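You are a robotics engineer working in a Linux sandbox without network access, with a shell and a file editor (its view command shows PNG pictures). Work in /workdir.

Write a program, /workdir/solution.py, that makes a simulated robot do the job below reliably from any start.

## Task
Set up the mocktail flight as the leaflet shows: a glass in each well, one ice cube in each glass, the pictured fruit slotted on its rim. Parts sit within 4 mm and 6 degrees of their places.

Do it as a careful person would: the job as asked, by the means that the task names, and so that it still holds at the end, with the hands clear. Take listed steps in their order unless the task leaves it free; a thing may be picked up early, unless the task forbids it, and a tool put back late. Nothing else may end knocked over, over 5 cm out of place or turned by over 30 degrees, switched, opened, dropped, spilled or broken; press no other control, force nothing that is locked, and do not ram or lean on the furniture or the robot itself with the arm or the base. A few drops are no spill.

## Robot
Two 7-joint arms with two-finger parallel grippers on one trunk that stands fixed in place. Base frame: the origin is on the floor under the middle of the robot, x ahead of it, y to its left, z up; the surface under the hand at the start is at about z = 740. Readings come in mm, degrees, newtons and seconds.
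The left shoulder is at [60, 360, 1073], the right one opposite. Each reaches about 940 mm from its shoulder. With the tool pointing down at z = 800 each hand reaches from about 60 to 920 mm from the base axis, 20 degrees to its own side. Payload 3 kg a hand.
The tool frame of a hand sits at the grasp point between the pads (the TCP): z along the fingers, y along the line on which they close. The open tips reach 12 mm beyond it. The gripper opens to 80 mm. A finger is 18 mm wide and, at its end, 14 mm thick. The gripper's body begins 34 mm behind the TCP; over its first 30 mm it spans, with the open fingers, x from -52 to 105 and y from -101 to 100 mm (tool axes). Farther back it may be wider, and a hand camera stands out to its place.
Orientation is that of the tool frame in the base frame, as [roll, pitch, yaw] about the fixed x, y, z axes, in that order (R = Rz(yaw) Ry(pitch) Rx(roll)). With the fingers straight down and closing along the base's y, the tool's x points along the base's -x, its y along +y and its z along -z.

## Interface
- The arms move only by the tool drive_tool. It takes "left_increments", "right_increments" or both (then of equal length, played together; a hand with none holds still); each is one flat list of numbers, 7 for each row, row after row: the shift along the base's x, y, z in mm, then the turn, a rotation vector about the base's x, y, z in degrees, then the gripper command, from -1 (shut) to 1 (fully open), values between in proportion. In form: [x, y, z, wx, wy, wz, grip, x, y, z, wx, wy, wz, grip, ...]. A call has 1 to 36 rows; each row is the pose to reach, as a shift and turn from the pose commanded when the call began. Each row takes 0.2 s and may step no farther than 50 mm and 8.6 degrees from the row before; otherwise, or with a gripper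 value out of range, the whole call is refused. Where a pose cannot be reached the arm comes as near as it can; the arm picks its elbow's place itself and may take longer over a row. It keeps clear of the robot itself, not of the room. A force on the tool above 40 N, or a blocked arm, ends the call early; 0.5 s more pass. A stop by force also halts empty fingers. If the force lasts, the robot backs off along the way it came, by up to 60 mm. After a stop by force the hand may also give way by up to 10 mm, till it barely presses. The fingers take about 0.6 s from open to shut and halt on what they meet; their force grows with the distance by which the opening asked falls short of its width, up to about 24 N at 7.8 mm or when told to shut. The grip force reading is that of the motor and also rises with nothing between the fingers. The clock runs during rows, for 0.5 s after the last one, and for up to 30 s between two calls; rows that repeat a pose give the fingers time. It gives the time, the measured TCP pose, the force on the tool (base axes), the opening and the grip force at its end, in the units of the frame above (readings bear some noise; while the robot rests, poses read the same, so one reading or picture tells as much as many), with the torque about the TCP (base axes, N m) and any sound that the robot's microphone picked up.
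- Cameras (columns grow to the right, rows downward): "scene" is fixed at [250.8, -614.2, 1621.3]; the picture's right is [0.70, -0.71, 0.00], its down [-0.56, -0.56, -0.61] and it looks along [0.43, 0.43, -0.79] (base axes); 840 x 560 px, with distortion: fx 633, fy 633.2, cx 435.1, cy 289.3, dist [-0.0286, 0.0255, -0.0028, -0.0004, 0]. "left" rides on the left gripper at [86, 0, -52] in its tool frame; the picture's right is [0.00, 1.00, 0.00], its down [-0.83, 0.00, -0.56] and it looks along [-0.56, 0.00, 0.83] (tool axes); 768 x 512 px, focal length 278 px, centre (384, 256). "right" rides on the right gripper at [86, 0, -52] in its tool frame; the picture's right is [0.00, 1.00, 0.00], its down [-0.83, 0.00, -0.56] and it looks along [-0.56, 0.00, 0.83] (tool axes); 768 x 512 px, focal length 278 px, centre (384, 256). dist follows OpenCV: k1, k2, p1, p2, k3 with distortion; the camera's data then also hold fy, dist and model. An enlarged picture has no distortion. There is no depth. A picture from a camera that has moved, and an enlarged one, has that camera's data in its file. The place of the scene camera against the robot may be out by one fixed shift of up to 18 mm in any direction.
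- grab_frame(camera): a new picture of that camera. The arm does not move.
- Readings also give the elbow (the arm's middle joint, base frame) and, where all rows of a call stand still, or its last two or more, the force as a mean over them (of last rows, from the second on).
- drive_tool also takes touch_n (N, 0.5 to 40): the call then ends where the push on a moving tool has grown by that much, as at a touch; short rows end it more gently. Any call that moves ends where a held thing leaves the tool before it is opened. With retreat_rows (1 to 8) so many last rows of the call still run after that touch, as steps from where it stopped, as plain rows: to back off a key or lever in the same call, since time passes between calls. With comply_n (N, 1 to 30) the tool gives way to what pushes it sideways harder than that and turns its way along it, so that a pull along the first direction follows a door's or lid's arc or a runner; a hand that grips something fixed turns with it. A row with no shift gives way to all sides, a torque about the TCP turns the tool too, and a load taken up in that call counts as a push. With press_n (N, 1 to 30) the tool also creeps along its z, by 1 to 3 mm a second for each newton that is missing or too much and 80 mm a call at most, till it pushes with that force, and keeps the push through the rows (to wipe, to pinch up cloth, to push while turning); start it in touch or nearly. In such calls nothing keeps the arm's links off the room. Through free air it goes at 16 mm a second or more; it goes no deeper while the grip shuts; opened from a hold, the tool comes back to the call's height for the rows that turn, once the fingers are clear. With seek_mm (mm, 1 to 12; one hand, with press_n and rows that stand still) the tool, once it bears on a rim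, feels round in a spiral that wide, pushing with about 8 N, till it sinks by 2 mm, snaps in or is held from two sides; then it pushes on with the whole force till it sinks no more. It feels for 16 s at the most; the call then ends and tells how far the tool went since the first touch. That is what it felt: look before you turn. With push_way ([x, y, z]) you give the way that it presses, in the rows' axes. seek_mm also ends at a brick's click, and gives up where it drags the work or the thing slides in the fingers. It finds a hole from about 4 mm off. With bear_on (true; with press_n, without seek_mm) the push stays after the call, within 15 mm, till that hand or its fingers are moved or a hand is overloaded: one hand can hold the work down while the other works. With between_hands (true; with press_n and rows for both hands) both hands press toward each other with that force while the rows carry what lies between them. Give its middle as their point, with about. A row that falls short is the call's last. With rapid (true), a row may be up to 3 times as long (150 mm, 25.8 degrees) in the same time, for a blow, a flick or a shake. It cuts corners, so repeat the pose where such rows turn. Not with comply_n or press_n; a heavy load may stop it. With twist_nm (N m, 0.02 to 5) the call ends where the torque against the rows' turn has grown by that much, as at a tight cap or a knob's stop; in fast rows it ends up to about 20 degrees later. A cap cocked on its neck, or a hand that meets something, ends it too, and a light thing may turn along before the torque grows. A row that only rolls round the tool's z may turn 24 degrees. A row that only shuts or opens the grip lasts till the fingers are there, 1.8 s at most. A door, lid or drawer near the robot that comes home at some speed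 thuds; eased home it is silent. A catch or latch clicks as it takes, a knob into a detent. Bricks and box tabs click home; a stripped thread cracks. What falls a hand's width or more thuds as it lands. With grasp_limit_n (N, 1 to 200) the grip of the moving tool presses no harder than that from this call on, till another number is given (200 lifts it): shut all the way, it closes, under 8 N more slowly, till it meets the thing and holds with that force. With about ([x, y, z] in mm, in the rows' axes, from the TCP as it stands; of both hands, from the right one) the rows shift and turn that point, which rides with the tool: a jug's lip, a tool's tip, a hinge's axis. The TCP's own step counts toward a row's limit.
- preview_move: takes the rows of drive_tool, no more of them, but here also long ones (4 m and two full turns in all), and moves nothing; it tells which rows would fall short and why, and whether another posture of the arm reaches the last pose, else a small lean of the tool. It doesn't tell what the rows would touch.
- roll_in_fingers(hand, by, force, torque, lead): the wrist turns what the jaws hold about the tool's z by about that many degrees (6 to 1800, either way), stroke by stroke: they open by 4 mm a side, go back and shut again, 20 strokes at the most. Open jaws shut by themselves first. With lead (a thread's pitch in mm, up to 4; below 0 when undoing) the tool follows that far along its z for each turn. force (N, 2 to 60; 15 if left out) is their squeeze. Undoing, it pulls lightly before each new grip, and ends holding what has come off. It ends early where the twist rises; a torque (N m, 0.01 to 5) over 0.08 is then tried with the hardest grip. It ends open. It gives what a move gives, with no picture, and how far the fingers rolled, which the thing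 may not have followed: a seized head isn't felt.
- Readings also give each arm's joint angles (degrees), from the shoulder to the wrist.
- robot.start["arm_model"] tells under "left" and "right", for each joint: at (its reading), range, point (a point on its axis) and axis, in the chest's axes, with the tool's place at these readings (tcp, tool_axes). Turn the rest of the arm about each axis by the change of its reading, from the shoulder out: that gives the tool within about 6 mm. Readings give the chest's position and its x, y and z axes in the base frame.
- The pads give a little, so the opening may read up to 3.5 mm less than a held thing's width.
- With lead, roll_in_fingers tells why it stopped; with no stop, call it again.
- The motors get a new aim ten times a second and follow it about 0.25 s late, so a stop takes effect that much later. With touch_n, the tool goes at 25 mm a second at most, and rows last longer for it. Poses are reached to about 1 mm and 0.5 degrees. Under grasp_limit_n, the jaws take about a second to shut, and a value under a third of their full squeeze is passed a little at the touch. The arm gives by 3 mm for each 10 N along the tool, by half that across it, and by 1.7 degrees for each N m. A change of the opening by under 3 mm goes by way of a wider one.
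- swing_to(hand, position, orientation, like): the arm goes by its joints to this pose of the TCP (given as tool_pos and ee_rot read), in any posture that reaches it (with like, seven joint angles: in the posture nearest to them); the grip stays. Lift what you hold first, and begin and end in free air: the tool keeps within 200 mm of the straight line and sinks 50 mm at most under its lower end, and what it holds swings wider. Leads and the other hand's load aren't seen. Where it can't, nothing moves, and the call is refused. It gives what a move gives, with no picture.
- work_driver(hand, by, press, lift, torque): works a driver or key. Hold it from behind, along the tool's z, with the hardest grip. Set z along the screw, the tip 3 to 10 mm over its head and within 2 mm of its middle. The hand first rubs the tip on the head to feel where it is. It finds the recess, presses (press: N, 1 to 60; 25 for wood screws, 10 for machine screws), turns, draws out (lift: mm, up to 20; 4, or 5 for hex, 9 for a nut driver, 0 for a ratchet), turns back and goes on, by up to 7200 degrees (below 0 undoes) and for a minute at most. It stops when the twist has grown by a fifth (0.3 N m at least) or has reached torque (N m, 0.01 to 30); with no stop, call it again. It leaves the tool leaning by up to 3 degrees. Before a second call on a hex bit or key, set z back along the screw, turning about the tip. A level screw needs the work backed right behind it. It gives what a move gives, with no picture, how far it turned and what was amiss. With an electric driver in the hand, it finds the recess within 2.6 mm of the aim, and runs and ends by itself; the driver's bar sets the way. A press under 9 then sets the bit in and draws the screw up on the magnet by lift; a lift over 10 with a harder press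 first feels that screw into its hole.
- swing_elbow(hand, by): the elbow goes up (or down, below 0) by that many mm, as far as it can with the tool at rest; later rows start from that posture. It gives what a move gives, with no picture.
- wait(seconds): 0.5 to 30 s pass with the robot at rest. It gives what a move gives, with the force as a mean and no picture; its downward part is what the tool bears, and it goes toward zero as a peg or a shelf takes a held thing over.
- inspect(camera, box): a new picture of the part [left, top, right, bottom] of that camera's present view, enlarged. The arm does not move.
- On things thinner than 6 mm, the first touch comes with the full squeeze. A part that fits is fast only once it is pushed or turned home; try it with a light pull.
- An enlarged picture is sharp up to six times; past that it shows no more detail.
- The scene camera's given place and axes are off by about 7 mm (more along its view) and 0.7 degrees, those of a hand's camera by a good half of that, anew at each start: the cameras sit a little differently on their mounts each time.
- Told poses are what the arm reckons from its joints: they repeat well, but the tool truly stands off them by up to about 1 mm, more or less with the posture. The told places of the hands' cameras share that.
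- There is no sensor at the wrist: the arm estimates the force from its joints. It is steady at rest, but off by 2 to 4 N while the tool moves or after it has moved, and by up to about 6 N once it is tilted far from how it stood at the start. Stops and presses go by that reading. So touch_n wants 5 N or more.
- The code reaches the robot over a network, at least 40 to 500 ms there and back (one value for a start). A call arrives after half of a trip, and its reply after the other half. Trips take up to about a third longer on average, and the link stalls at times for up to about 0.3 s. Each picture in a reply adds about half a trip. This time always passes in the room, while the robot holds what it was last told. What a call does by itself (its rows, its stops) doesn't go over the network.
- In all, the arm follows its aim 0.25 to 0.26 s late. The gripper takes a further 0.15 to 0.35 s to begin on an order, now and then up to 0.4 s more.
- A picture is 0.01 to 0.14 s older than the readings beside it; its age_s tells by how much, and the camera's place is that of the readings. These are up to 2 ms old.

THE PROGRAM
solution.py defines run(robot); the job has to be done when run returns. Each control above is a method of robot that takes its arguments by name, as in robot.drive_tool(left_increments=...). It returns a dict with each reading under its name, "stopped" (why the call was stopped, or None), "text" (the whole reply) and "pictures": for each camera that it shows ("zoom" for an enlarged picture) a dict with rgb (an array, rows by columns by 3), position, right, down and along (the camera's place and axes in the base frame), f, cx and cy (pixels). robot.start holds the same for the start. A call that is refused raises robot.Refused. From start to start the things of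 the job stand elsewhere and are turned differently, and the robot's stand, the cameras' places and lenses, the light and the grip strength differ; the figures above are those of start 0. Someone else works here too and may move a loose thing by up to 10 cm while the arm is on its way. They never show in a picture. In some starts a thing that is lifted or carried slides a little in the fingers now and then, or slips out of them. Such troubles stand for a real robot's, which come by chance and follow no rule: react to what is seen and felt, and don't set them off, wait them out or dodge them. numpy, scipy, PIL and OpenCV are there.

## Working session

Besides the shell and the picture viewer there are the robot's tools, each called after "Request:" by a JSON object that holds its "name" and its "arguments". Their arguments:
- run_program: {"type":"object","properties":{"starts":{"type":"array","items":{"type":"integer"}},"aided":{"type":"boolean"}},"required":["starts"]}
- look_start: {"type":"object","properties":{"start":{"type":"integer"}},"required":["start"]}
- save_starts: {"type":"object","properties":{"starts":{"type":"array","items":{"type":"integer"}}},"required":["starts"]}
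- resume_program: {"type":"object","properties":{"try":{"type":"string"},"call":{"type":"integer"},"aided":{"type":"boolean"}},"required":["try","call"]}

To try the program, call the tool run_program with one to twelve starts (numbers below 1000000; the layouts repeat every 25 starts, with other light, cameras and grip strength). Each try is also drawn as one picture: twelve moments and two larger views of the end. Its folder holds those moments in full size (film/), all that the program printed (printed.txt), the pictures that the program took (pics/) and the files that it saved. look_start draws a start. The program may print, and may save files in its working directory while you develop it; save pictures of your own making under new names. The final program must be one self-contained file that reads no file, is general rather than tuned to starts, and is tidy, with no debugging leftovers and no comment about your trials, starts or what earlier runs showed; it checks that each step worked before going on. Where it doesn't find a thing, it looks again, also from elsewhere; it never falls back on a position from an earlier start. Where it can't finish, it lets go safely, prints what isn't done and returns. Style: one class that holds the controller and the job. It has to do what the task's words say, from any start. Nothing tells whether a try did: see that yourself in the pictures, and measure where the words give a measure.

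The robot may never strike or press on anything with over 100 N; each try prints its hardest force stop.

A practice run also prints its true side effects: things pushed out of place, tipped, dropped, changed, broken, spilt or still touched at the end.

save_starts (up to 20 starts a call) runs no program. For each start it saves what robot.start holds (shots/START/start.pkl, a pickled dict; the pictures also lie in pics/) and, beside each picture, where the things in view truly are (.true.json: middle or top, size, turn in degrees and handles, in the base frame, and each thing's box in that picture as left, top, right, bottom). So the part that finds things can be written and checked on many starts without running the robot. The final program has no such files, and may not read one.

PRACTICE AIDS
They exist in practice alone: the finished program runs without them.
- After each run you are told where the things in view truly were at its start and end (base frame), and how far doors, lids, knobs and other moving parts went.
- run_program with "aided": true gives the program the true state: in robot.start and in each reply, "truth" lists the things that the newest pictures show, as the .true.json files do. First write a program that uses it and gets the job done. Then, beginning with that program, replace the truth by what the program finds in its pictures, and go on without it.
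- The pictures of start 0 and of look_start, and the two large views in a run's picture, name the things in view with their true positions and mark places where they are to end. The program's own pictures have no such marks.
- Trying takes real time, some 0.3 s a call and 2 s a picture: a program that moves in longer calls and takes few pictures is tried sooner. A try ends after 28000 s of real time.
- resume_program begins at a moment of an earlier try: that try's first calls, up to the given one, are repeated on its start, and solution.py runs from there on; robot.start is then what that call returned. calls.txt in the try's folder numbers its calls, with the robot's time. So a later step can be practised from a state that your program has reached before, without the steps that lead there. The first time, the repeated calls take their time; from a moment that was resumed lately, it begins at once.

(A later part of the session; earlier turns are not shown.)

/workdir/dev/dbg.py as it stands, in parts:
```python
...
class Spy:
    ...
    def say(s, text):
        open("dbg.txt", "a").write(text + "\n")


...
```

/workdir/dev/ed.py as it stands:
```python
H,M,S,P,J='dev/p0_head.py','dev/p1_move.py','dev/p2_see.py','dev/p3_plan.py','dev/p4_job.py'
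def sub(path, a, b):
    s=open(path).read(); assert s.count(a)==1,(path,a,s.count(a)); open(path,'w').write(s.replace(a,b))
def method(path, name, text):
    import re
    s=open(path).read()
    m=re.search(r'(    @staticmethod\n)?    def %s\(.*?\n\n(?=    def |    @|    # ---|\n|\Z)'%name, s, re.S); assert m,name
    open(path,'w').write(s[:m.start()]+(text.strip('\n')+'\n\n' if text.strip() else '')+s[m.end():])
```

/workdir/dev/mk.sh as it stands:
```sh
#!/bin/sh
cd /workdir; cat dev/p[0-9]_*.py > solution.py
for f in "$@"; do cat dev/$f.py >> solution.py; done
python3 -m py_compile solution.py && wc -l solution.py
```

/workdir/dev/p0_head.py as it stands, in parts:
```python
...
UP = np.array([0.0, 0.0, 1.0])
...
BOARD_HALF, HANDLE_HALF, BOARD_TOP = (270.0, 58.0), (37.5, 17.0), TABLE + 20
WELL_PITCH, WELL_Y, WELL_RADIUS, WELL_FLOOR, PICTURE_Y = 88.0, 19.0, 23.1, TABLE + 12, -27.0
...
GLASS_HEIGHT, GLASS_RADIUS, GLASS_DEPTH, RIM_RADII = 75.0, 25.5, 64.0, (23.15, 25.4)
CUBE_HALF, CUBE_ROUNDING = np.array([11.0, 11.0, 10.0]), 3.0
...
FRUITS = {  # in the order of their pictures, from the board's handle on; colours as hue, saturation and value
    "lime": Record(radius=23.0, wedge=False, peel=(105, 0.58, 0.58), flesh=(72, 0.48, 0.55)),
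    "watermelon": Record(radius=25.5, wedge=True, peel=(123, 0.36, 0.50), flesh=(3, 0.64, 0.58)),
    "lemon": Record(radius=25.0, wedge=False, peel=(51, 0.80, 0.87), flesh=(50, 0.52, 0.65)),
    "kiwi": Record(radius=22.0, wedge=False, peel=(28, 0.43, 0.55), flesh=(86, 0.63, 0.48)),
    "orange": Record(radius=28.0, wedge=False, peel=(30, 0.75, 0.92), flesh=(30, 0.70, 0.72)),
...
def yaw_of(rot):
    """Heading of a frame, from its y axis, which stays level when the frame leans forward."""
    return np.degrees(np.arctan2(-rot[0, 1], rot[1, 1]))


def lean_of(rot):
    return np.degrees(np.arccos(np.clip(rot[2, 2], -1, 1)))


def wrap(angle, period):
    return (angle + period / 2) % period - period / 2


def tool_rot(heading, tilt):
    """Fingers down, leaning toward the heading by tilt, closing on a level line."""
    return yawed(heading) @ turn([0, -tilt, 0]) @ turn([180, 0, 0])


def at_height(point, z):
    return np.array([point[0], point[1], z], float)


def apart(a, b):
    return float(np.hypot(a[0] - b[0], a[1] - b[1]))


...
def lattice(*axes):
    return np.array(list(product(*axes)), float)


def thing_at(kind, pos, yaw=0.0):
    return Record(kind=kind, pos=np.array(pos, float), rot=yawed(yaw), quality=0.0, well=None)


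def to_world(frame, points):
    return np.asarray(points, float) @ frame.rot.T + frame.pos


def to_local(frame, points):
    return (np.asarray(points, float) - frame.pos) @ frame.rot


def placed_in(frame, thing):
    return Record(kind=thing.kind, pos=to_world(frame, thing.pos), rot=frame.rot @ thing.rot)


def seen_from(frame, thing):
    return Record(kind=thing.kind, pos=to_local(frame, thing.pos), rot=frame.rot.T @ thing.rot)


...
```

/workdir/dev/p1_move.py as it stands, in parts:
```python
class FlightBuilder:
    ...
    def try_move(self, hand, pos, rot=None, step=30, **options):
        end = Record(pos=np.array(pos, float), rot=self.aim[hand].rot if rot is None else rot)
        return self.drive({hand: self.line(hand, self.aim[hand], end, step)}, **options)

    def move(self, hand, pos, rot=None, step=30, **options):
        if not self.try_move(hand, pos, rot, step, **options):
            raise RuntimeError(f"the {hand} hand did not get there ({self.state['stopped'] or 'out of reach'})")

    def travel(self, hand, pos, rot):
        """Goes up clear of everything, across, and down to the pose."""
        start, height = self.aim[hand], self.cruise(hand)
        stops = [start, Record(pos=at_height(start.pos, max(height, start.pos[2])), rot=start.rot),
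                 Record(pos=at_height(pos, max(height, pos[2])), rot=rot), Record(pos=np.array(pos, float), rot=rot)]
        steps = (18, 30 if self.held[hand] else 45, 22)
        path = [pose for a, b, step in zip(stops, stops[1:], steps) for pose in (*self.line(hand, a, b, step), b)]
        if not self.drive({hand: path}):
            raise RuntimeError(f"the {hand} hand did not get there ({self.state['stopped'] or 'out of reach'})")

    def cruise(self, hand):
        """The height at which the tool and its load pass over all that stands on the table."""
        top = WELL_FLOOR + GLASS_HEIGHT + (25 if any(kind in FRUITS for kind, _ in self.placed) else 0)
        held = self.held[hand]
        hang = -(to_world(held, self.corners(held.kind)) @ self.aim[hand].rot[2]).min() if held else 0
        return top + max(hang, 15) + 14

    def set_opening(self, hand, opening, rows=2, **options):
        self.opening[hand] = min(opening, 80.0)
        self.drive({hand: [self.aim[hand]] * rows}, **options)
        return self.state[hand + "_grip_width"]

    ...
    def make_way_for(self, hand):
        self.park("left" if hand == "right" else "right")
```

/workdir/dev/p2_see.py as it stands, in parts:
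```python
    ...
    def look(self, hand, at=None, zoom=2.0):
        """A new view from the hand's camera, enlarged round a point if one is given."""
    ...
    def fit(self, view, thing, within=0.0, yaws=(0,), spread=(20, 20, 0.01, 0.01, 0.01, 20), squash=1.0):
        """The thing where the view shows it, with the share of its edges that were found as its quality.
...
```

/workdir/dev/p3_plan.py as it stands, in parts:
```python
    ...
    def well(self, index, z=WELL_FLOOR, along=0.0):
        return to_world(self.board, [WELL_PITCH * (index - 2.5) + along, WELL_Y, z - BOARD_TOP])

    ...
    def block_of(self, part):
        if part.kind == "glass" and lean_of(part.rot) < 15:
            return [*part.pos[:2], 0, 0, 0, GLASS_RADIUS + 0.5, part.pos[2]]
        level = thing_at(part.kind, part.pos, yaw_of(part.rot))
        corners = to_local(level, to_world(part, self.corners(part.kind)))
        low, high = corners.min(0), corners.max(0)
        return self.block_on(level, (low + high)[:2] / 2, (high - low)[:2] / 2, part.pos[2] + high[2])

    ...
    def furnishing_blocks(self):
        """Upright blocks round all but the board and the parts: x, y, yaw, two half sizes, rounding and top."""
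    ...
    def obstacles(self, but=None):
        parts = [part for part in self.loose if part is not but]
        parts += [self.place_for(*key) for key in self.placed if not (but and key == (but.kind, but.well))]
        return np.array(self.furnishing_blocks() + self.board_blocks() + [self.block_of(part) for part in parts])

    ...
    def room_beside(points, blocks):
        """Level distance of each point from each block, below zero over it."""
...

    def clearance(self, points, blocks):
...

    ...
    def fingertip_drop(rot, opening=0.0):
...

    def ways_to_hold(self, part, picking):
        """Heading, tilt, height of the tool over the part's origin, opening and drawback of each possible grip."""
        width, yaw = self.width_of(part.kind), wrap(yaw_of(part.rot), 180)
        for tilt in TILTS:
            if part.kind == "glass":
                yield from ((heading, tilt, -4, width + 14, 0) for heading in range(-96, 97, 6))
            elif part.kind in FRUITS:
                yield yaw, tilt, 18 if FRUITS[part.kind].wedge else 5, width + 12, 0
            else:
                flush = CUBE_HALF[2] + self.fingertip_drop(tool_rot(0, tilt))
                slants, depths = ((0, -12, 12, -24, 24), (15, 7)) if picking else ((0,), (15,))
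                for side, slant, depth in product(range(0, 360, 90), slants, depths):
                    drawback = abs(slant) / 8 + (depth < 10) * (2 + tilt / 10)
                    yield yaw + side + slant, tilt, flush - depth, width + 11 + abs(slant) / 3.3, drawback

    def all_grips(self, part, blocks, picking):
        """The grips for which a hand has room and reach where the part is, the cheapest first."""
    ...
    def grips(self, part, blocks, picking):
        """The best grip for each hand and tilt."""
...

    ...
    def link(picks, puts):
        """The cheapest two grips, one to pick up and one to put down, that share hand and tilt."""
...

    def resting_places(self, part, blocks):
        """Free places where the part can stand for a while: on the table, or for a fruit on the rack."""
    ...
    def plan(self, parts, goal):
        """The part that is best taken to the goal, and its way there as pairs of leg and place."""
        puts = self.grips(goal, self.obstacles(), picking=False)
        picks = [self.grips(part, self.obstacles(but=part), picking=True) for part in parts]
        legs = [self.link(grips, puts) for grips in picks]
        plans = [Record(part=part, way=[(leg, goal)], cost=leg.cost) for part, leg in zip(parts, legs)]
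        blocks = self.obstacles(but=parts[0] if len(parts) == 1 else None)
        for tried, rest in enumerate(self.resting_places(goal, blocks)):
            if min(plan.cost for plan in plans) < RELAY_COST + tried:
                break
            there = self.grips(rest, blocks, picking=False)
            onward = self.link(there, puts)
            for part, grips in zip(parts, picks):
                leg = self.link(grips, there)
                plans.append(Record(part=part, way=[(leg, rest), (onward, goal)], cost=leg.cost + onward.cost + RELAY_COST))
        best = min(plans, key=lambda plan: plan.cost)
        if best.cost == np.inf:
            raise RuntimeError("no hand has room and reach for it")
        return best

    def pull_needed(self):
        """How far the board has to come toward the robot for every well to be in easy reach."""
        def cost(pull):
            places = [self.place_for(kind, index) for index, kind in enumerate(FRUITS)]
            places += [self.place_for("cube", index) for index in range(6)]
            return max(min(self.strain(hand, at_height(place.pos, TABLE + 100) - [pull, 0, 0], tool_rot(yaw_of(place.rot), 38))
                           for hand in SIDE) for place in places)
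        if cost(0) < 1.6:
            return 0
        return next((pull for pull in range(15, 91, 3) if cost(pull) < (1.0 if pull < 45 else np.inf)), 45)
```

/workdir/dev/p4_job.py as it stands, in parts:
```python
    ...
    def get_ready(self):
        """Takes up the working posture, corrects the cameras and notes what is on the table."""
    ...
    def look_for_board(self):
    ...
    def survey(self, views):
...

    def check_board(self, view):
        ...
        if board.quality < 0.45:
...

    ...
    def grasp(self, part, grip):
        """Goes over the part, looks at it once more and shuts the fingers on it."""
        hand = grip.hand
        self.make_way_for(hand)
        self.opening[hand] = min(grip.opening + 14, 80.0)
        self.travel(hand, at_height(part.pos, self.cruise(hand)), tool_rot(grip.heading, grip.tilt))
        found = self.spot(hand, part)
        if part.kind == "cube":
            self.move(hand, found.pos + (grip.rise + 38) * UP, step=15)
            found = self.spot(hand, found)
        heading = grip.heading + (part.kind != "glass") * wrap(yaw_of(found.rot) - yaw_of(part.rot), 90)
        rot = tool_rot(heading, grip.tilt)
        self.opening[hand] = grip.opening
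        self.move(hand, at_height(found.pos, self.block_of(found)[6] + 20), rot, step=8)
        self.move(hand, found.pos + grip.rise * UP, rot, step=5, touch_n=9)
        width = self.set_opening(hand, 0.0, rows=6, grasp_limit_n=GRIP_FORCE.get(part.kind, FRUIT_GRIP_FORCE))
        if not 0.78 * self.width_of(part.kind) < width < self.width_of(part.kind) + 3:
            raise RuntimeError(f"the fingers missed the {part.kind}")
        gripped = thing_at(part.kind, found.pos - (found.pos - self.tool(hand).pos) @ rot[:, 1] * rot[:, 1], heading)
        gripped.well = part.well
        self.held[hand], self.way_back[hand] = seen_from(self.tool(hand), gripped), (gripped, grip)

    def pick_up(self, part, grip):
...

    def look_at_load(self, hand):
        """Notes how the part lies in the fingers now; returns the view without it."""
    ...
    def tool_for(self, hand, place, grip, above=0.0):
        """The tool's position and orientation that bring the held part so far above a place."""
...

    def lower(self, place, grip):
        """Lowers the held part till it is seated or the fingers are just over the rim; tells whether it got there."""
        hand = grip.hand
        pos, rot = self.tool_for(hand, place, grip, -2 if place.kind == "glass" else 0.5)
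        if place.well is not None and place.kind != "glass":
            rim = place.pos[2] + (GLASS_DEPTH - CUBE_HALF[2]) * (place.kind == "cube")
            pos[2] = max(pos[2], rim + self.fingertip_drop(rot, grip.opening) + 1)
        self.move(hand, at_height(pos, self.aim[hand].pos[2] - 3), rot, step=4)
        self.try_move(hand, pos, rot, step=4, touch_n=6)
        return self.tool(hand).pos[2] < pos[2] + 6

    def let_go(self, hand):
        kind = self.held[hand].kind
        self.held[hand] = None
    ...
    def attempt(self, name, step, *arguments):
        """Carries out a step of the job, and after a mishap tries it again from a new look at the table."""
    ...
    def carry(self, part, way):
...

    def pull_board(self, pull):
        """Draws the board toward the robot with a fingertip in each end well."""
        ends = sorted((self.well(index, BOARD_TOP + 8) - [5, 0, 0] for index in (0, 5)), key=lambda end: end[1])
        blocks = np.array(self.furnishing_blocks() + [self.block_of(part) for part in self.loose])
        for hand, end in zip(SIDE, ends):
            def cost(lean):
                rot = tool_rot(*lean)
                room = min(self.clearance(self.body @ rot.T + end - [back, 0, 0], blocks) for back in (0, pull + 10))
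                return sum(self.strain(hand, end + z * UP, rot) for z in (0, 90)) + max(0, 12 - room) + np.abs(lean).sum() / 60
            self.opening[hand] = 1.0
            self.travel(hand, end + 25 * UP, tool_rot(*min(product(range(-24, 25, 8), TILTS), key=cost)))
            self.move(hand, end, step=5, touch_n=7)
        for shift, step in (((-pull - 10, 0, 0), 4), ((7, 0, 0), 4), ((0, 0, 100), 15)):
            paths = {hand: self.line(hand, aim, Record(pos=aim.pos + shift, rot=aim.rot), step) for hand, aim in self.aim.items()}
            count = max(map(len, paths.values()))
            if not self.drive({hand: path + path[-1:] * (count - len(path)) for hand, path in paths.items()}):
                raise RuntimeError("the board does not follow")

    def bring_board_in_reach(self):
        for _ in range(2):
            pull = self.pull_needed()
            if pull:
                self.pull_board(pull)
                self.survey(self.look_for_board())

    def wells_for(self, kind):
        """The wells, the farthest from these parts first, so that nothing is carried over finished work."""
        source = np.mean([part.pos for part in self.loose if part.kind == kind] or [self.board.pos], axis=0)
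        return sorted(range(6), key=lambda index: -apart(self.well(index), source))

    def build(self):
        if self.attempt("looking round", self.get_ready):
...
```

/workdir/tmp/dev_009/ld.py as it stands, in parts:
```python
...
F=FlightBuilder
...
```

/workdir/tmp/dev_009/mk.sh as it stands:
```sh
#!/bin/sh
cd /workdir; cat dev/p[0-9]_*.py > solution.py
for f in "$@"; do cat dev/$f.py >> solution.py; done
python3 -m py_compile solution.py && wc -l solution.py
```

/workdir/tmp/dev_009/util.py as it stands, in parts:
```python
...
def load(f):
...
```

View /workdir/tmp/a.png

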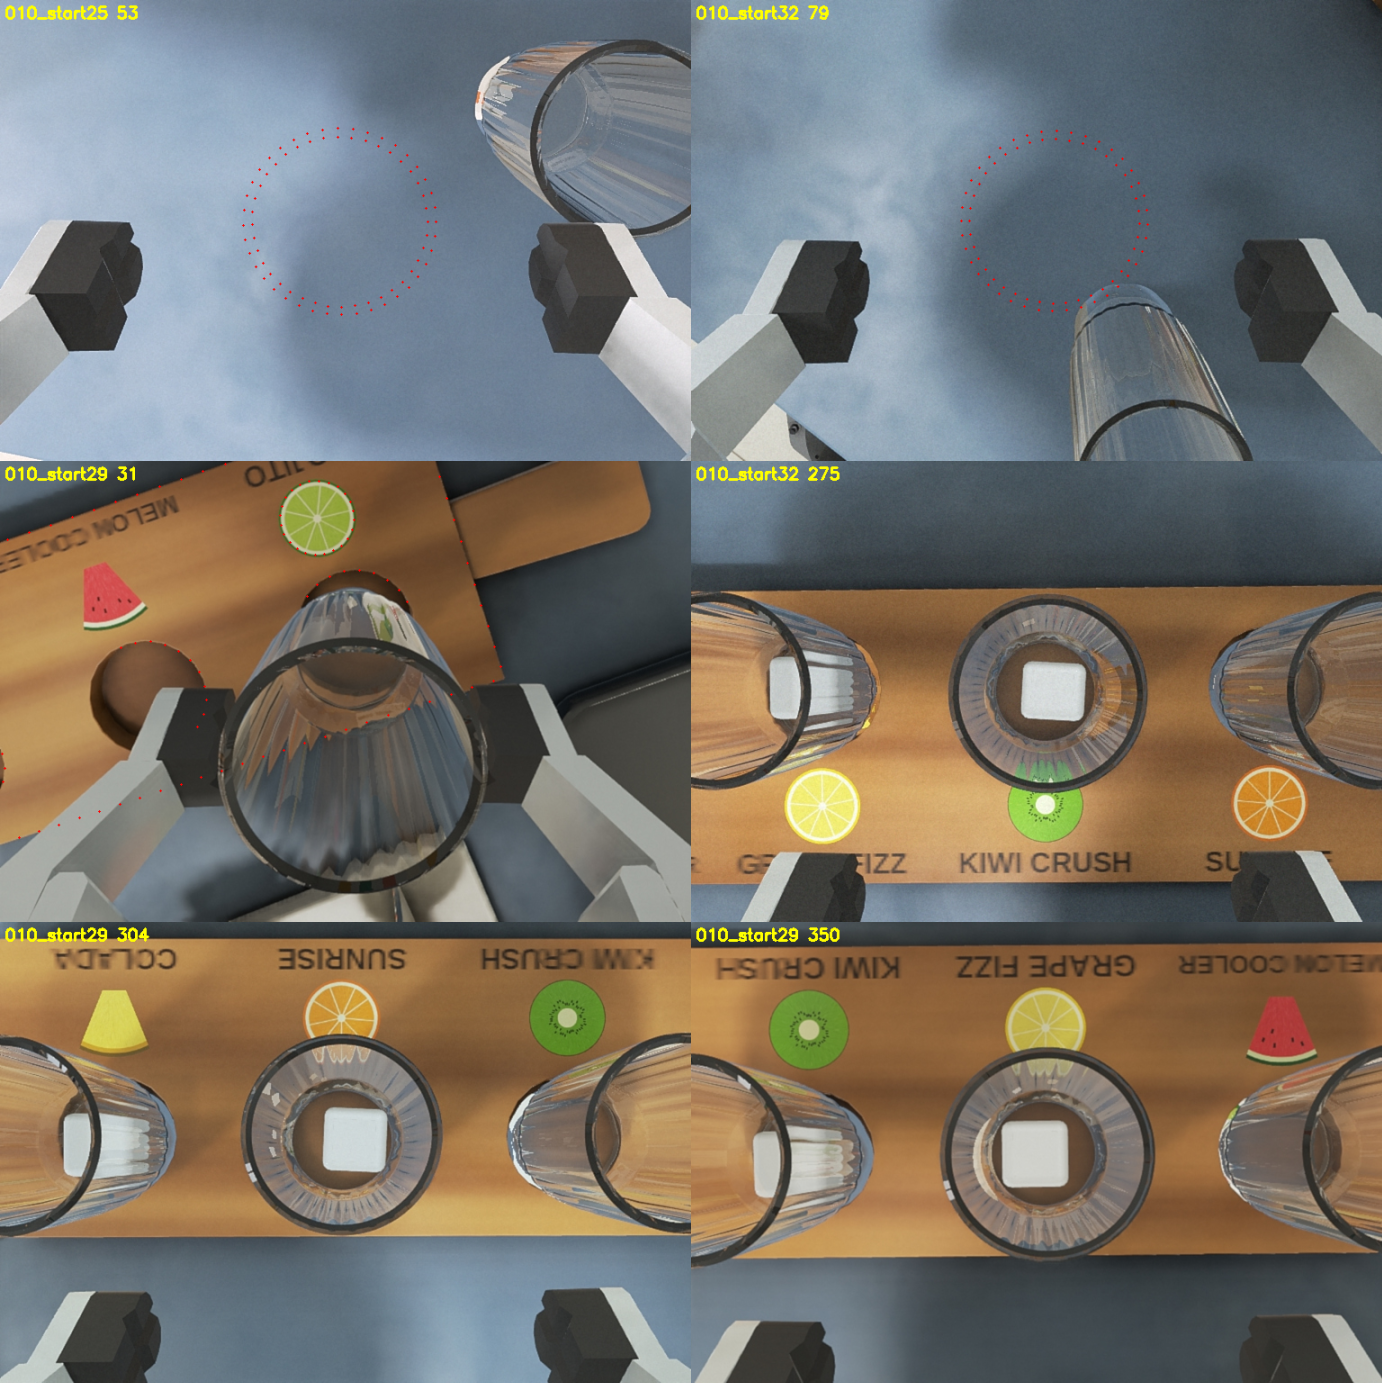

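```bash
cd /workdir && python3 - <<'E'
exec(open('dev/ed.py').read())
sub(M,'''    def travel(self''','''    def home_in(self, hand, pos, rot, point, heights):
        """Sinks through these heights over a pose, steering by the readings so that a point of the tool keeps over its aim."""
        self.move(hand, pos + heights[0] * UP, rot, step=5)
        for height in heights[1:]:
            aim, tool = self.aim[hand], self.tool(hand)
            miss = pos + rot @ point - to_world(tool, point)
            self.move(hand, at_height(aim.pos + 0.8 * miss, pos[2] + height), rot, step=1)

    def travel(self''')
method(J,'lower','''
    def lower(self, place, grip):
        """Lowers the held part till it is seated or the fingers are just over the rim; tells whether it got there."""
        hand, kind = grip.hand, place.kind
        pos, rot = self.tool_for(hand, place, grip, -2 if kind == "glass" else 0.5)
        if place.well is not None and kind != "glass":
            rim = place.pos[2] + (GLASS_DEPTH - CUBE_HALF[2]) * (kind == "cube")
            pos[2] = max(pos[2], rim + self.fingertip_drop(rot, grip.opening) + 1)
        foot = to_world(self.held[hand], -GLASS_HEIGHT * (kind == "glass") * UP)
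        self.home_in(hand, pos, rot, foot, (18, 16, 14.5, 13) if kind == "glass" else (11, 8, 5.5, 4))
        self.try_move(hand, at_height(self.aim[hand].pos, pos[2]), step=3, touch_n=6)
        return self.tool(hand).pos[2] < pos[2] + 6
''')
method(J,'pull_board','''
    def pull_board(self, web, grip, pull):
        """Draws the board toward the robot, pinching the web between two wells."""
        hand, rot = grip.hand, tool_rot(grip.heading, grip.tilt)
        self.make_way_for(hand)
        self.opening[hand] = grip.opening
        self.travel(hand, web.pos + 45 * UP, rot)
        web = seen_from(self.board, web)
        self.check_board(self.look(hand))
        self.move(hand, to_world(self.board, web.pos) + grip.rise * UP, step=5, touch_n=7)
        if abs(self.set_opening(hand, 0.0, rows=6, grasp_limit_n=200) - self.width_of("web")) > 6:
            raise RuntimeError("the fingers missed the board")
        self.move(hand, self.aim[hand].pos - [pull, 0, 0], step=3)
        self.set_opening(hand, grip.opening, rows=4)
        self.move(hand, at_height(self.aim[hand].pos, self.cruise(hand)), step=12)
''')
method(J,'bring_board_in_reach','''
    def bring_board_in_reach(self):
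        for _ in range(3):
            pull = self.pull_needed()
            if not pull:
                return
            web, grip, swept = self.plan_pull(pull)
            while in_the_way := [part for part in self.loose if self.is_near(part, swept, 5)]:
                plan = self.plan_aside(in_the_way, swept)
                self.carry(plan.part, plan.way)
            self.pull_board(web, grip, pull)
            self.survey(self.look_for_board())
''')
method(P,'width_of','''
    @staticmethod
    def width_of(kind):
        if kind in FRUITS:
            return 2 * FRUITS[kind].radius
        return {"glass": 2 * GLASS_RADIUS, "cube": 2 * CUBE_HALF[0], "web": WELL_PITCH - 2 * WELL_RADIUS}[kind]
''')
sub(P,'''            elif part.kind in FRUITS:
                yield yaw''','''            elif part.kind == "web":
                yield yaw, tilt, self.fingertip_drop(tool_rot(0, tilt)) - 6.5, width + 16, 0
            elif part.kind in FRUITS:
                yield yaw''')
sub(P,'''    def pull_needed(self):''','''    def is_near(self, part, points, gap):
        return self.clearance(points, np.array([self.block_of(part)])) < gap

    def plan_aside(self, parts, swept):
        """The part that is best moved out of a space, and its way to a resting place."""
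        plans = []
        for part in parts:
            blocks = self.obstacles(but=part)
            picks = self.grips(part, blocks, picking=True)
            for rest in [rest for rest in self.resting_places(part, blocks) if not self.is_near(rest, swept, 15)][:4]:
                leg = self.link(picks, self.grips(rest, blocks, picking=False))
                plans.append(Record(part=part, way=[(leg, rest)], cost=leg.cost))
        return self.cheapest(plans)

    def plan_pull(self, pull):
        """The web by which the board is best pulled, the grip on it, and points of the space that hand and board sweep."""
        plans = []
        for between in (0.5, 1.5, 2.5, 3.5, 4.5):
            web = thing_at("web", self.well(between, BOARD_TOP), yaw_of(self.board.rot) + 90)
            plans += [Record(web=web, grip=grip, cost=grip.cost + 3 * abs(between - 2.5))
                      for grip in self.all_grips(web, np.array(self.furnishing_blocks()), picking=True)]
        best = self.cheapest(plans)
        hand = self.body @ tool_rot(best.grip.heading, best.grip.tilt).T + best.web.pos + best.grip.rise * UP
        board = to_world(self.board, lattice(np.arange(-BOARD_HALF[0], BOARD_HALF[0] + 1, 10), (-1, 1), (-19,)) * [1, BOARD_HALF[1], 1])
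        return best.web, best.grip, np.vstack([points - [back, 0, 0] for points in (hand, board) for back in np.linspace(0, pull, 4)])

    def pull_needed(self):''')
sub(P,'''        best = min(plans, key=lambda plan: plan.cost)
        if best.cost == np.inf:
            raise RuntimeError("no hand has room and reach for it")
        return best
''','''        return self.cheapest(plans)

    @staticmethod
    def cheapest(plans):
        best = min(plans, key=lambda plan: plan.cost, default=Record(cost=np.inf))
        if best.cost == np.inf:
            raise RuntimeError("no hand has room and reach for it")
        return best
''')
E
cat > tmp/m.py <<'E'
exec(open('dev/lg.py').read())
for s in (3,7,9,10,13):
    f=F.__new__(F); vars(f).update(pickle.load(open(f'tmp/scene{s}.pkl','rb')))
    pull=f.pull_needed(); web,grip,swept=f.plan_pull(pull)
    print(s,pull,to_local(f.board,web.pos),web.pos,vars(grip), f.clearance(swept,np.array(f.furnishing_blocks())))
    while w:=[p for p in f.loose if f.is_near(p,swept,5)]:
        pl=f.plan_aside(w,swept); print('   aside',pl.part.kind,pl.part.pos,pl.way[0][1].pos,pl.cost)
        f.loose=[p for p in f.loose if p is not pl.part]+[pl.way[0][1]]
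E
python3 tmp/m.py | sed 's/np.float64//g'; python3 --version
```

```text
3 30 [-0. 19.  0.] [893.4 108.4 760. ] {'hand': 'left', 'heading': (7.171818040714982), 'tilt': 42, 'rise': (8.439913362958457), 'opening': 57.8, 'cost': (1.335492326292609)} 37.63583854558294
7 15 [88. 19.  0.] [ 866.6 -118.4  760. ] {'hand': 'right', 'heading': (-6.858842459362393), 'tilt': 29, 'rise': (8.358723067889784), 'opening': 57.8, 'cost': (0.12145284053368366)} 32.39444667294797
9 15 [ 0. 19.  0.] [871.3  61.5 760. ] {'hand': 'left', 'heading': (8.585367135393312), 'tilt': 42, 'rise': (8.439913362958457), 'opening': 57.8, 'cost': (1.0528037008123157)} 40.571032656886985
10 39 [-88.  19.   0.] [910.9 200.6 760. ] {'hand': 'left', 'heading': (0.7853707944536552), 'tilt': 42, 'rise': (8.439913362958457), 'opening': 57.8, 'cost': (0.6782165363234214)} 38.73715946831322
   aside glass [762.4 202.4 815. ] [695. 225. 815.] 0.06666666666666667
13 21 [88. 19.  0.] [ 888.4 -133.4  760. ] {'hand': 'right', 'heading': (0.5413528367144664), 'tilt': 38, 'rise': (8.49708232121159), 'opening': 57.8, 'cost': (0.40886408714330874)} 49.425045509468006
Python 3.13.15
```

```bash
cd /workdir && cat > dev/x1.py <<'E'


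class Debug(Debug):
    def build(s):
        s.get_ready()
        s.attempt("board", s.bring_board_in_reach)
        cubes = [p for p in s.loose if p.kind == "cube"]
        plans = []
        for part in cubes:
            blocks = s.obstacles(but=part); picks = s.grips(part, blocks, True)
            for rest in s.resting_places(part, blocks)[:3]:
                leg = s.link(picks, s.grips(rest, blocks, False)); plans.append(Record(part=part, way=[(leg, rest)], cost=leg.cost - 0.1 * min(50, s.room_beside(rest.pos[None], blocks).min())))
        plan = s.cheapest(plans); s.carry(plan.part, plan.way); rest = plan.way[0][1]; part = s.loose[-1]
        V = ((7, 9), (1, 9), (7, 3.3), (1, 3.3), (7, 30), (2.5, 30))
        for k in range(24):
            force, slack = V[k % 6]
            grip = s.all_grips(part, s.obstacles(but=part), True)[0]; hand = grip.hand
            s.pick_up(part, grip)
            put = s.grips(rest, s.obstacles(), False)[hand, grip.tilt]
            s.move(hand, *s.tool_for(hand, rest, put, 66))
            s.look_at_load(hand)
            s.move(hand, *s.tool_for(hand, rest, put, 59))
            if force != 7: s.set_opening(hand, 0, rows=4, grasp_limit_n=force)
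            w = s.state[hand + "_grip_width"]
            held = s.held[hand]; at = placed_in(s.tool(hand), held); off = to_local(at, s.tool(hand).pos); s.held[hand] = None
            s.set_opening(hand, w + slack, rows=4)
            s.set_opening(hand, 60, rows=2)
            v = s.look(hand, at=rest.pos)
            part = s.fit(v, rest, within=25, yaws=range(-40, 41, 10), spread=(20, 20, 1, .01, .01, 20)); s.loose.append(part)
            T = [t["tilt"] for t in v.truth or [] if "cube" in t["name"] and apart(t["centre"], part.pos) < 10]
            s.robot.say(f"DROP f{force} s{slack} {hand} t{grip.tilt} w{w} tcp{off.round(1)} lean{lean_of(at.rot):.1f} d{to_local(at, part.pos)[:2].round(1)} a{wrap(yaw_of(part.rot) - yaw_of(at.rot), 90):.1f} q{part.quality:.2f} {T}")
E
sh dev/mk.sh dbg x1
```

```text
1420 solution.py
```

Request:
{"name": "run_program", "arguments": {"starts": [29,32,35,28,38,4], "aided": true}}

```text
start 29: the program ran to its end; ended at 117 s after 50 calls; force stops 0; side effects: none; picture: runs/011_start29/film.png
truly, at the start (base frame, mm): flight board middle [866.0, -115.0, 750.0], turned 85.0 degrees; tasting glass middle [662.0, 18.0, 777.0], turned 157.0 degrees; small ice cube middle [618.0, -524.0, 750.0], turned -163.0 degrees; lime wheel middle [700.0, -92.0, 785.0], turned -91.0 degrees; tasting glass middle [698.0, 442.0, 777.0], turned -136.0 degrees; small ice cube middle [559.0, -192.0, 750.0], turned 6.0 degrees; watermelon wedge middle [628.0, -90.0, 782.0], turned -91.0 degrees; tasting glass middle [734.0, 270.0, 777.0], turned 91.0 degrees; small ice cube middle [630.0, -450.0, 754.0], turned -105.0 degrees; lemon wheel middle [695.0, -262.0, 785.0], turned -91.0 degrees; tasting glass middle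 [579.0, 17.0, 777.0], turned 30.0 degrees; small ice cube middle [596.0, -360.0, 754.0], turned 20.0 degrees; kiwi slice middle [626.0, -175.0, 785.0], turned -91.0 degrees; tasting glass middle [623.0, 337.0, 777.0], turned -160.0 degrees; small ice cube middle [854.0, -545.0, 750.0], turned -24.0 degrees; orange wheel middle [623.0, -260.0, 785.0], turned -91.0 degrees
truly, at the end (base frame, mm): flight board middle [866.0, -115.0, 750.0], turned 85.0 degrees; tasting glass middle [662.0, 18.0, 777.0], turned 157.0 degrees; small ice cube middle [740.0, 22.0, 750.0], turned -92.0 degrees; lime wheel middle [700.0, -92.0, 785.0], turned -91.0 degrees; tasting glass middle [698.0, 442.0, 777.0], turned -136.0 degrees; small ice cube middle [559.0, -192.0, 750.0], turned 6.0 degrees; watermelon wedge middle [628.0, -90.0, 782.0], turned -91.0 degrees; tasting glass middle [734.0, 270.0, 777.0], turned 91.0 degrees; small ice cube middle [630.0, -450.0, 754.0], turned -105.0 degrees; lemon wheel middle [695.0, -262.0, 785.0], turned -91.0 degrees; tasting glass middle [579.0, 17.0, 777.0], turned 30.0 degrees; small ice cube middle [596.0, -360.0, 754.0], turned 20.0 degrees; kiwi slice middle [626.0, -175.0, 785.0], turned -91.0 degrees; tasting glass middle [623.0, 337.0, 777.0], turned -160.0 degrees; small ice cube middle [854.0, -545.0, 750.0], turned -24.0 degrees; orange wheel middle [623.0, -260.0, 785.0], turned -91.0 degrees
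 + 36 * UP, step=8)
    ~~~~~~~~~^^^^^^^^^^^^^^^^^^^^^^^^^^^^^^^^^^^^^^^^^^^^^^^^^^^^^^
  File "solution.py", line 214, in move
    if not self.try_move(hand, pos, rot, step, **options):
           ~~~~~~~~~~~~~^^^^^^^^^^^^^^^^^^^^^^^^^^^^^^^^^
  File "solution.py", line 211, in try_move
    return self.drive({hand: self.line(hand, self.aim[hand], end, step)}, **options)
           ~~~~~~~~~~^^^^^^^^^^^^^^^^^^^^^^^^^^^^^^^^^^^^^^^^^^^^^^^^^^^^^^^^^^^^^^^
  File "solution.py", line 204, in drive
    raise RuntimeError("it slipped out of the fingers")
RuntimeError: it slipped out of the fingers

start 32: the program ran to its end; ended at 343 s after 176 calls; force stops 0; side effects: flight ice is still touched; picture: runs/011_start32/film.png
truly, at the start (base frame, mm): flight board middle [863.0, 9.0, 750.0], turned -97.0 degrees; tasting glass middle [677.0, 229.0, 777.0], turned 89.0 degrees; small ice cube middle [816.0, -440.0, 750.0], turned 94.0 degrees; lime wheel middle [677.0, -68.0, 785.0], turned -104.0 degrees; tasting glass middle [586.0, 387.0, 777.0], turned 44.0 degrees; small ice cube middle [557.0, -479.0, 750.0], turned -130.0 degrees; watermelon wedge middle [607.0, -50.0, 782.0], turned -104.0 degrees; tasting glass middle [870.0, 402.0, 777.0], turned 125.0 degrees; small ice cube middle [631.0, -479.0, 750.0], turned -44.0 degrees; lemon wheel middle [636.0, -233.0, 785.0], turned -104.0 degrees; tasting glass middle [732.0, 379.0, 777.0], turned 51.0 degrees; small ice cube middle [680.0, -396.0, 754.0], turned 40.0 degrees; kiwi slice middle [586.0, -133.0, 785.0], turned -104.0 degrees; tasting glass middle [617.0, 102.0, 777.0], turned -9.0 degrees; small ice cube middle [772.0, -367.0, 750.0], turned -50.0 degrees; orange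 wheel middle [566.0, -215.0, 785.0], turned -104.0 degrees
truly, at the end (base frame, mm): flight board middle [852.0, 8.0, 750.0], turned -98.0 degrees; tasting glass middle [677.0, 229.0, 777.0], turned 89.0 degrees; small ice cube middle [694.0, 54.0, 786.0], turned 88.0 degrees; lime wheel middle [677.0, -68.0, 785.0], turned -104.0 degrees; tasting glass middle [586.0, 387.0, 777.0], turned 44.0 degrees; small ice cube middle [557.0, -479.0, 750.0], turned -130.0 degrees; watermelon wedge middle [607.0, -50.0, 782.0], turned -104.0 degrees; tasting glass middle [870.0, 402.0, 777.0], turned 125.0 degrees; small ice cube middle [631.0, -479.0, 750.0], turned -44.0 degrees; lemon wheel middle [636.0, -233.0, 785.0], turned -104.0 degrees; tasting glass middle [732.0, 379.0, 777.0], turned 51.0 degrees; small ice cube middle [680.0, -396.0, 754.0], turned 40.0 degrees; kiwi slice middle [586.0, -133.0, 785.0], turned -104.0 degrees; tasting glass middle [617.0, 102.0, 777.0], turned -9.0 degrees; small ice cube middle [772.0, -367.0, 750.0], turned -50.0 degrees; orange wheel middle [566.0, -215.0, 785.0], turned -104.0 degrees
Traceback (most recent call last):
  File "solution.py", line 1386, in run
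    f.build()
    ~~~~~~~^^
  File "solution.py", line 1408, in build
    put = s.grips(rest, s.obstacles(), False)[hand, grip.tilt]
          ~~~~~~~~~~~~~~~~~~~~~~~~~~~~~~~~~~~^^^^^^^^^^^^^^^^^
KeyError: ('left', 24)

start 35: the program ran to its end; ended at 443 s after 204 calls; force stops 0; side effects: flight ice is still touched; picture: runs/011_start35/film.png
truly, at the start (base frame, mm): flight board middle [894.0, 150.0, 750.0], turned -89.0 degrees; tasting glass middle [665.0, 420.0, 777.0], turned -11.0 degrees; small ice cube middle [667.0, 58.0, 750.0], turned 132.0 degrees; lime wheel middle [721.0, -5.0, 785.0], turned -90.0 degrees; tasting glass middle [763.0, 204.0, 777.0], turned -66.0 degrees; small ice cube middle [594.0, -106.0, 750.0], turned 104.0 degrees; watermelon wedge middle [649.0, -5.0, 782.0], turned -90.0 degrees; tasting glass middle [772.0, 635.0, 777.0], turned -155.0 degrees; small ice cube middle [820.0, -361.0, 750.0], turned 38.0 degrees; lemon wheel middle [721.0, -175.0, 785.0], turned -90.0 degrees; tasting glass middle [749.0, 116.0, 777.0], turned 27.0 degrees; small ice cube middle [652.0, -432.0, 750.0], turned 4.0 degrees; kiwi slice middle [649.0, -90.0, 785.0], turned -90.0 degrees; tasting glass middle [660.0, 122.0, 777.0], turned -85.0 degrees; small ice cube middle [583.0, -322.0, 750.0], turned 169.0 degrees; orange wheel middle [649.0, -175.0, 785.0], turned -90.0 degrees
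truly, at the end (base frame, mm): flight board middle [894.0, 150.0, 750.0], turned -89.0 degrees; tasting glass middle [665.0, 420.0, 777.0], turned -11.0 degrees; small ice cube middle [667.0, 58.0, 750.0], turned 132.0 degrees; lime wheel middle [721.0, -5.0, 785.0], turned -90.0 degrees; tasting glass middle [694.0, 226.0, 777.0], turned -67.0 degrees; small ice cube middle [594.0, -106.0, 750.0], turned 104.0 degrees; watermelon wedge middle [649.0, -5.0, 782.0], turned -90.0 degrees; tasting glass middle [772.0, 635.0, 777.0], turned -155.0 degrees; small ice cube middle [820.0, -361.0, 750.0], turned 38.0 degrees; lemon wheel middle [721.0, -175.0, 785.0], turned -90.0 degrees; tasting glass middle [749.0, 116.0, 777.0], turned 27.0 degrees; small ice cube middle [652.0, -432.0, 750.0], turned 4.0 degrees; kiwi slice middle [649.0, -90.0, 785.0], turned -90.0 degrees; tasting glass middle [658.0, 122.0, 777.0], turned -86.0 degrees; small ice cube middle [787.0, -45.0, 815.0], turned 180.0 degrees; orange wheel middle [649.0, -175.0, 785.0], turned -90.0 degrees
board: the left hand did not get there (stopped in row 8 (left hand): the arm was blocked (forearm on something outside); the commanded pose is now the measured one)
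board: the left hand did not get there (stopped in row 8 (left hand): the arm was blocked (forearm on something outside); the commanded pose is now the measured one)
board: the left hand did not get there (out of reach)
board: the left hand did not get there (stopped in row 8 (left hand): the arm was blocked (forearm on something outside); the commanded pose is now the measured one)
Traceback (most recent call last):
  File "solution.py", line 1386, in run
    f.build()
    ~~~~~~~^^
  File "solution.py", line 1410, in build
    s.look_at_load(hand)
    ~~~~~~~~~~~~~~^^^^^^
  File "solution.py", line 1078, in look_at_load
    raise RuntimeError("it lies badly in the fingers")
RuntimeError: it lies badly in the fingers

start 28: the program ran to its end; ended at 290 s after 102 calls; force stops 0; side effects: none; picture: runs/011_start28/film.png
truly, at the start (base frame, mm): flight board middle [870.0, 143.0, 750.0], turned -83.0 degrees; tasting glass middle [722.0, 409.0, 777.0], turned -91.0 degrees; small ice cube middle [636.0, 69.0, 750.0], turned -92.0 degrees; lime wheel middle [721.0, -5.0, 785.0], turned -90.0 degrees; tasting glass middle [636.0, 403.0, 777.0], turned -72.0 degrees; small ice cube middle [587.0, -373.0, 750.0], turned 19.0 degrees; watermelon wedge middle [649.0, -5.0, 782.0], turned -90.0 degrees; tasting glass middle [614.0, 138.0, 777.0], turned -8.0 degrees; small ice cube middle [593.0, -160.0, 750.0], turned -11.0 degrees; lemon wheel middle [721.0, -175.0, 785.0], turned -90.0 degrees; tasting glass middle [701.0, 313.0, 777.0], turned -18.0 degrees; small ice cube middle [803.0, -234.0, 750.0], turned 66.0 degrees; kiwi slice middle [649.0, -90.0, 785.0], turned -90.0 degrees; tasting glass middle [709.0, 101.0, 777.0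], turned 43.0 degrees; small ice cube middle [912.0, -258.0, 750.0], turned -11.0 degrees; orange wheel middle [649.0, -175.0, 785.0], turned -90.0 degrees
truly, at the end (base frame, mm): flight board middle [870.0, 143.0, 750.0], turned -83.0 degrees; tasting glass middle [722.0, 409.0, 777.0], turned -91.0 degrees; small ice cube middle [636.0, 69.0, 750.0], turned -92.0 degrees; lime wheel middle [721.0, -5.0, 785.0], turned -90.0 degrees; tasting glass middle [636.0, 403.0, 777.0], turned -72.0 degrees; small ice cube middle [587.0, -373.0, 750.0], turned 19.0 degrees; watermelon wedge middle [649.0, -5.0, 782.0], turned -90.0 degrees; tasting glass middle [614.0, 138.0, 777.0], turned -8.0 degrees; small ice cube middle [593.0, -160.0, 750.0], turned -11.0 degrees; lemon wheel middle [721.0, -175.0, 785.0], turned -90.0 degrees; tasting glass middle [701.0, 313.0, 777.0], turned -18.0 degrees; small ice cube middle [803.0, -234.0, 750.0], turned 66.0 degrees; kiwi slice middle [649.0, -90.0, 785.0], turned -90.0 degrees; tasting glass middle [720.0, 100.0, 777.0], turned 41.0 degrees; small ice cube middle [912.0, -258.0, 750.0], turned -11.0 degrees; orange wheel middle [649.0, -175.0, 785.0], turned -90.0 degrees
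board: the left hand did not get there (stopped in row 8 (left hand): the arm was blocked (forearm on something outside); the commanded pose is now the measured one)
board: the left hand did not get there (out of reach)
board: the left hand did not get there (out of reach)
board: the left hand did not get there (out of reach)
~~~~~~~~~~~~^^^^^^^^^^^^^^^^^^^^^
  File "solution.py", line 1038, in grasp
    self.make_way_for(hand)
    ~~~~~~~~~~~~~~~~~^^^^^^
  File "solution.py", line 265, in make_way_for
    self.park("left" if hand == "right" else "right")
    ~~~~~~~~~^^^^^^^^^^^^^^^^^^^^^^^^^^^^^^^^^^^^^^^^
  File "solution.py", line 262, in park
    self.travel(hand, pos, rot)
    ~~~~~~~~~~~^^^^^^^^^^^^^^^^
  File "solution.py", line 233, in travel
    raise RuntimeError(f"the {hand} hand did not get there ({self.state['stopped'] or 'out of reach'})")
RuntimeError: the left hand did not get there (out of reach)

start 38: the program ran to its end; ended at 594 s after 313 calls; force stops 0; side effects: none; picture: runs/011_start38/film.png
truly, at the start (base frame, mm): flight board middle [869.0, -8.0, 750.0], turned -89.0 degrees; tasting glass middle [742.0, 25.0, 777.0], turned 30.0 degrees; small ice cube middle [563.0, -2.0, 750.0], turned 172.0 degrees; lime wheel middle [690.0, -96.0, 785.0], turned -84.0 degrees; tasting glass middle [590.0, 157.0, 777.0], turned 50.0 degrees; small ice cube middle [883.0, -379.0, 750.0], turned 10.0 degrees; watermelon wedge middle [619.0, -103.0, 782.0], turned -84.0 degrees; tasting glass middle [735.0, 242.0, 777.0], turned -94.0 degrees; small ice cube middle [825.0, -382.0, 750.0], turned -122.0 degrees; lemon wheel middle [708.0, -265.0, 785.0], turned -84.0 degrees; tasting glass middle [613.0, 341.0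, 777.0], turned 66.0 degrees; small ice cube middle [556.0, -201.0, 750.0], turned 87.0 degrees; kiwi slice middle [627.0, -188.0, 785.0], turned -84.0 degrees; tasting glass middle [854.0, 364.0, 777.0], turned 112.0 degrees; small ice cube middle [712.0, -363.0, 754.0], turned -110.0 degrees; orange wheel middle [636.0, -272.0, 785.0], turned -84.0 degrees
truly, at the end (base frame, mm): flight board middle [853.0, -5.0, 750.0], turned -91.0 degrees; tasting glass middle [742.0, 25.0, 777.0], turned 30.0 degrees; small ice cube middle [589.0, -2.0, 750.0], turned 180.0 degrees; lime wheel middle [690.0, -96.0, 785.0], turned -84.0 degrees; tasting glass middle [590.0, 157.0, 777.0], turned 50.0 degrees; small ice cube middle [883.0, -379.0, 750.0], turned 10.0 degrees; watermelon wedge middle [619.0, -103.0, 782.0], turned -84.0 degrees; tasting glass middle [735.0, 242.0, 777.0], turned -94.0 degrees; small ice cube middle [825.0, -382.0, 750.0], turned -122.0 degrees; lemon wheel middle [708.0, -265.0, 785.0], turned -84.0 degrees; tasting glass middle [613.0, 341.0, 777.0], turned 66.0 degrees; small ice cube middle [556.0, -201.0, 750.0], turned 87.0 degrees; kiwi slice middle [627.0, -188.0, 785.0], turned -84.0 degrees; tasting glass middle [854.0, 364.0, 777.0], turned 112.0 degrees; small ice cube middle [712.0, -363.0, 754.0], turned -110.0 degrees; orange wheel middle [636.0, -272.0, 785.0], turned -84.0 degrees
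 + 36 * UP, step=8)
    ~~~~~~~~~^^^^^^^^^^^^^^^^^^^^^^^^^^^^^^^^^^^^^^^^^^^^^^^^^^^^^^
  File "solution.py", line 214, in move
    if not self.try_move(hand, pos, rot, step, **options):
           ~~~~~~~~~~~~~^^^^^^^^^^^^^^^^^^^^^^^^^^^^^^^^^
  File "solution.py", line 211, in try_move
    return self.drive({hand: self.line(hand, self.aim[hand], end, step)}, **options)
           ~~~~~~~~~~^^^^^^^^^^^^^^^^^^^^^^^^^^^^^^^^^^^^^^^^^^^^^^^^^^^^^^^^^^^^^^^
  File "solution.py", line 204, in drive
    raise RuntimeError("it slipped out of the fingers")
RuntimeError: it slipped out of the fingers

start 4: the program ran to its end; ended at 399 s after 185 calls; force stops 0; side effects: none; picture: runs/011_start4/film.png
truly, at the start (base frame, mm): flight board middle [866.0, -115.0, 750.0], turned 85.0 degrees; tasting glass middle [662.0, 18.0, 777.0], turned 157.0 degrees; small ice cube middle [618.0, -524.0, 750.0], turned -163.0 degrees; lime wheel middle [700.0, -92.0, 785.0], turned -91.0 degrees; tasting glass middle [698.0, 442.0, 777.0], turned -136.0 degrees; small ice cube middle [559.0, -192.0, 750.0], turned 6.0 degrees; watermelon wedge middle [628.0, -90.0, 782.0], turned -91.0 degrees; tasting glass middle [734.0, 270.0, 777.0], turned 91.0 degrees; small ice cube middle [630.0, -450.0, 754.0], turned -105.0 degrees; lemon wheel middle [695.0, -262.0, 785.0], turned -91.0 degrees; tasting glass middle [579.0, 17.0, 777.0], turned 30.0 degrees; small ice cube middle [596.0, -360.0, 754.0], turned 20.0 degrees; kiwi slice middle [626.0, -175.0, 785.0], turned -91.0 degrees; tasting glass middle [623.0, 337.0, 777.0], turned -160.0 degrees; small ice cube middle [854.0, -545.0, 750.0], turned -24.0 degrees; orange wheel middle [623.0, -260.0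, 785.0], turned -91.0 degrees
truly, at the end (base frame, mm): flight board middle [866.0, -115.0, 750.0], turned 85.0 degrees; tasting glass middle [662.0, 18.0, 777.0], turned 157.0 degrees; small ice cube middle [792.0, 72.0, 750.0], turned -90.0 degrees; lime wheel middle [700.0, -92.0, 785.0], turned -91.0 degrees; tasting glass middle [698.0, 442.0, 777.0], turned -136.0 degrees; small ice cube middle [559.0, -192.0, 750.0], turned 6.0 degrees; watermelon wedge middle [628.0, -90.0, 782.0], turned -91.0 degrees; tasting glass middle [734.0, 270.0, 777.0], turned 91.0 degrees; small ice cube middle [630.0, -450.0, 754.0], turned -105.0 degrees; lemon wheel middle [695.0, -262.0, 785.0], turned -91.0 degrees; tasting glass middle [579.0, 17.0, 777.0], turned 30.0 degrees; small ice cube middle [596.0, -360.0, 754.0], turned 20.0 degrees; kiwi slice middle [626.0, -175.0, 785.0], turned -91.0 degrees; tasting glass middle [623.0, 337.0, 777.0], turned -160.0 degrees; small ice cube middle [854.0, -545.0, 750.0], turned -24.0 degrees; orange wheel middle [623.0, -260.0, 785.0], turned -91.0 degrees
y", line 1386, in run
    f.build()
    ~~~~~~~^^
  File "solution.py", line 1407, in build
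    s.pick_up(part, grip)
    ~~~~~~~~~^^^^^^^^^^^^
  File "solution.py", line 1058, in pick_up
    self.grasp(part, grip)
    ~~~~~~~~~~^^^^^^^^^^^^
  File "solution.py", line 1353, in grasp
    return super().grasp(part, grip, *a, **k)
           ~~~~~~~~~~~~~^^^^^^^^^^^^^^^^^^^^^
  File "solution.py", line 1044, in grasp
    found = self.spot(hand, found)
  File "solution.py", line 1030, in spot
    raise RuntimeError(f"the {part.kind} is not where it was")
RuntimeError: the cube is not where it was
```

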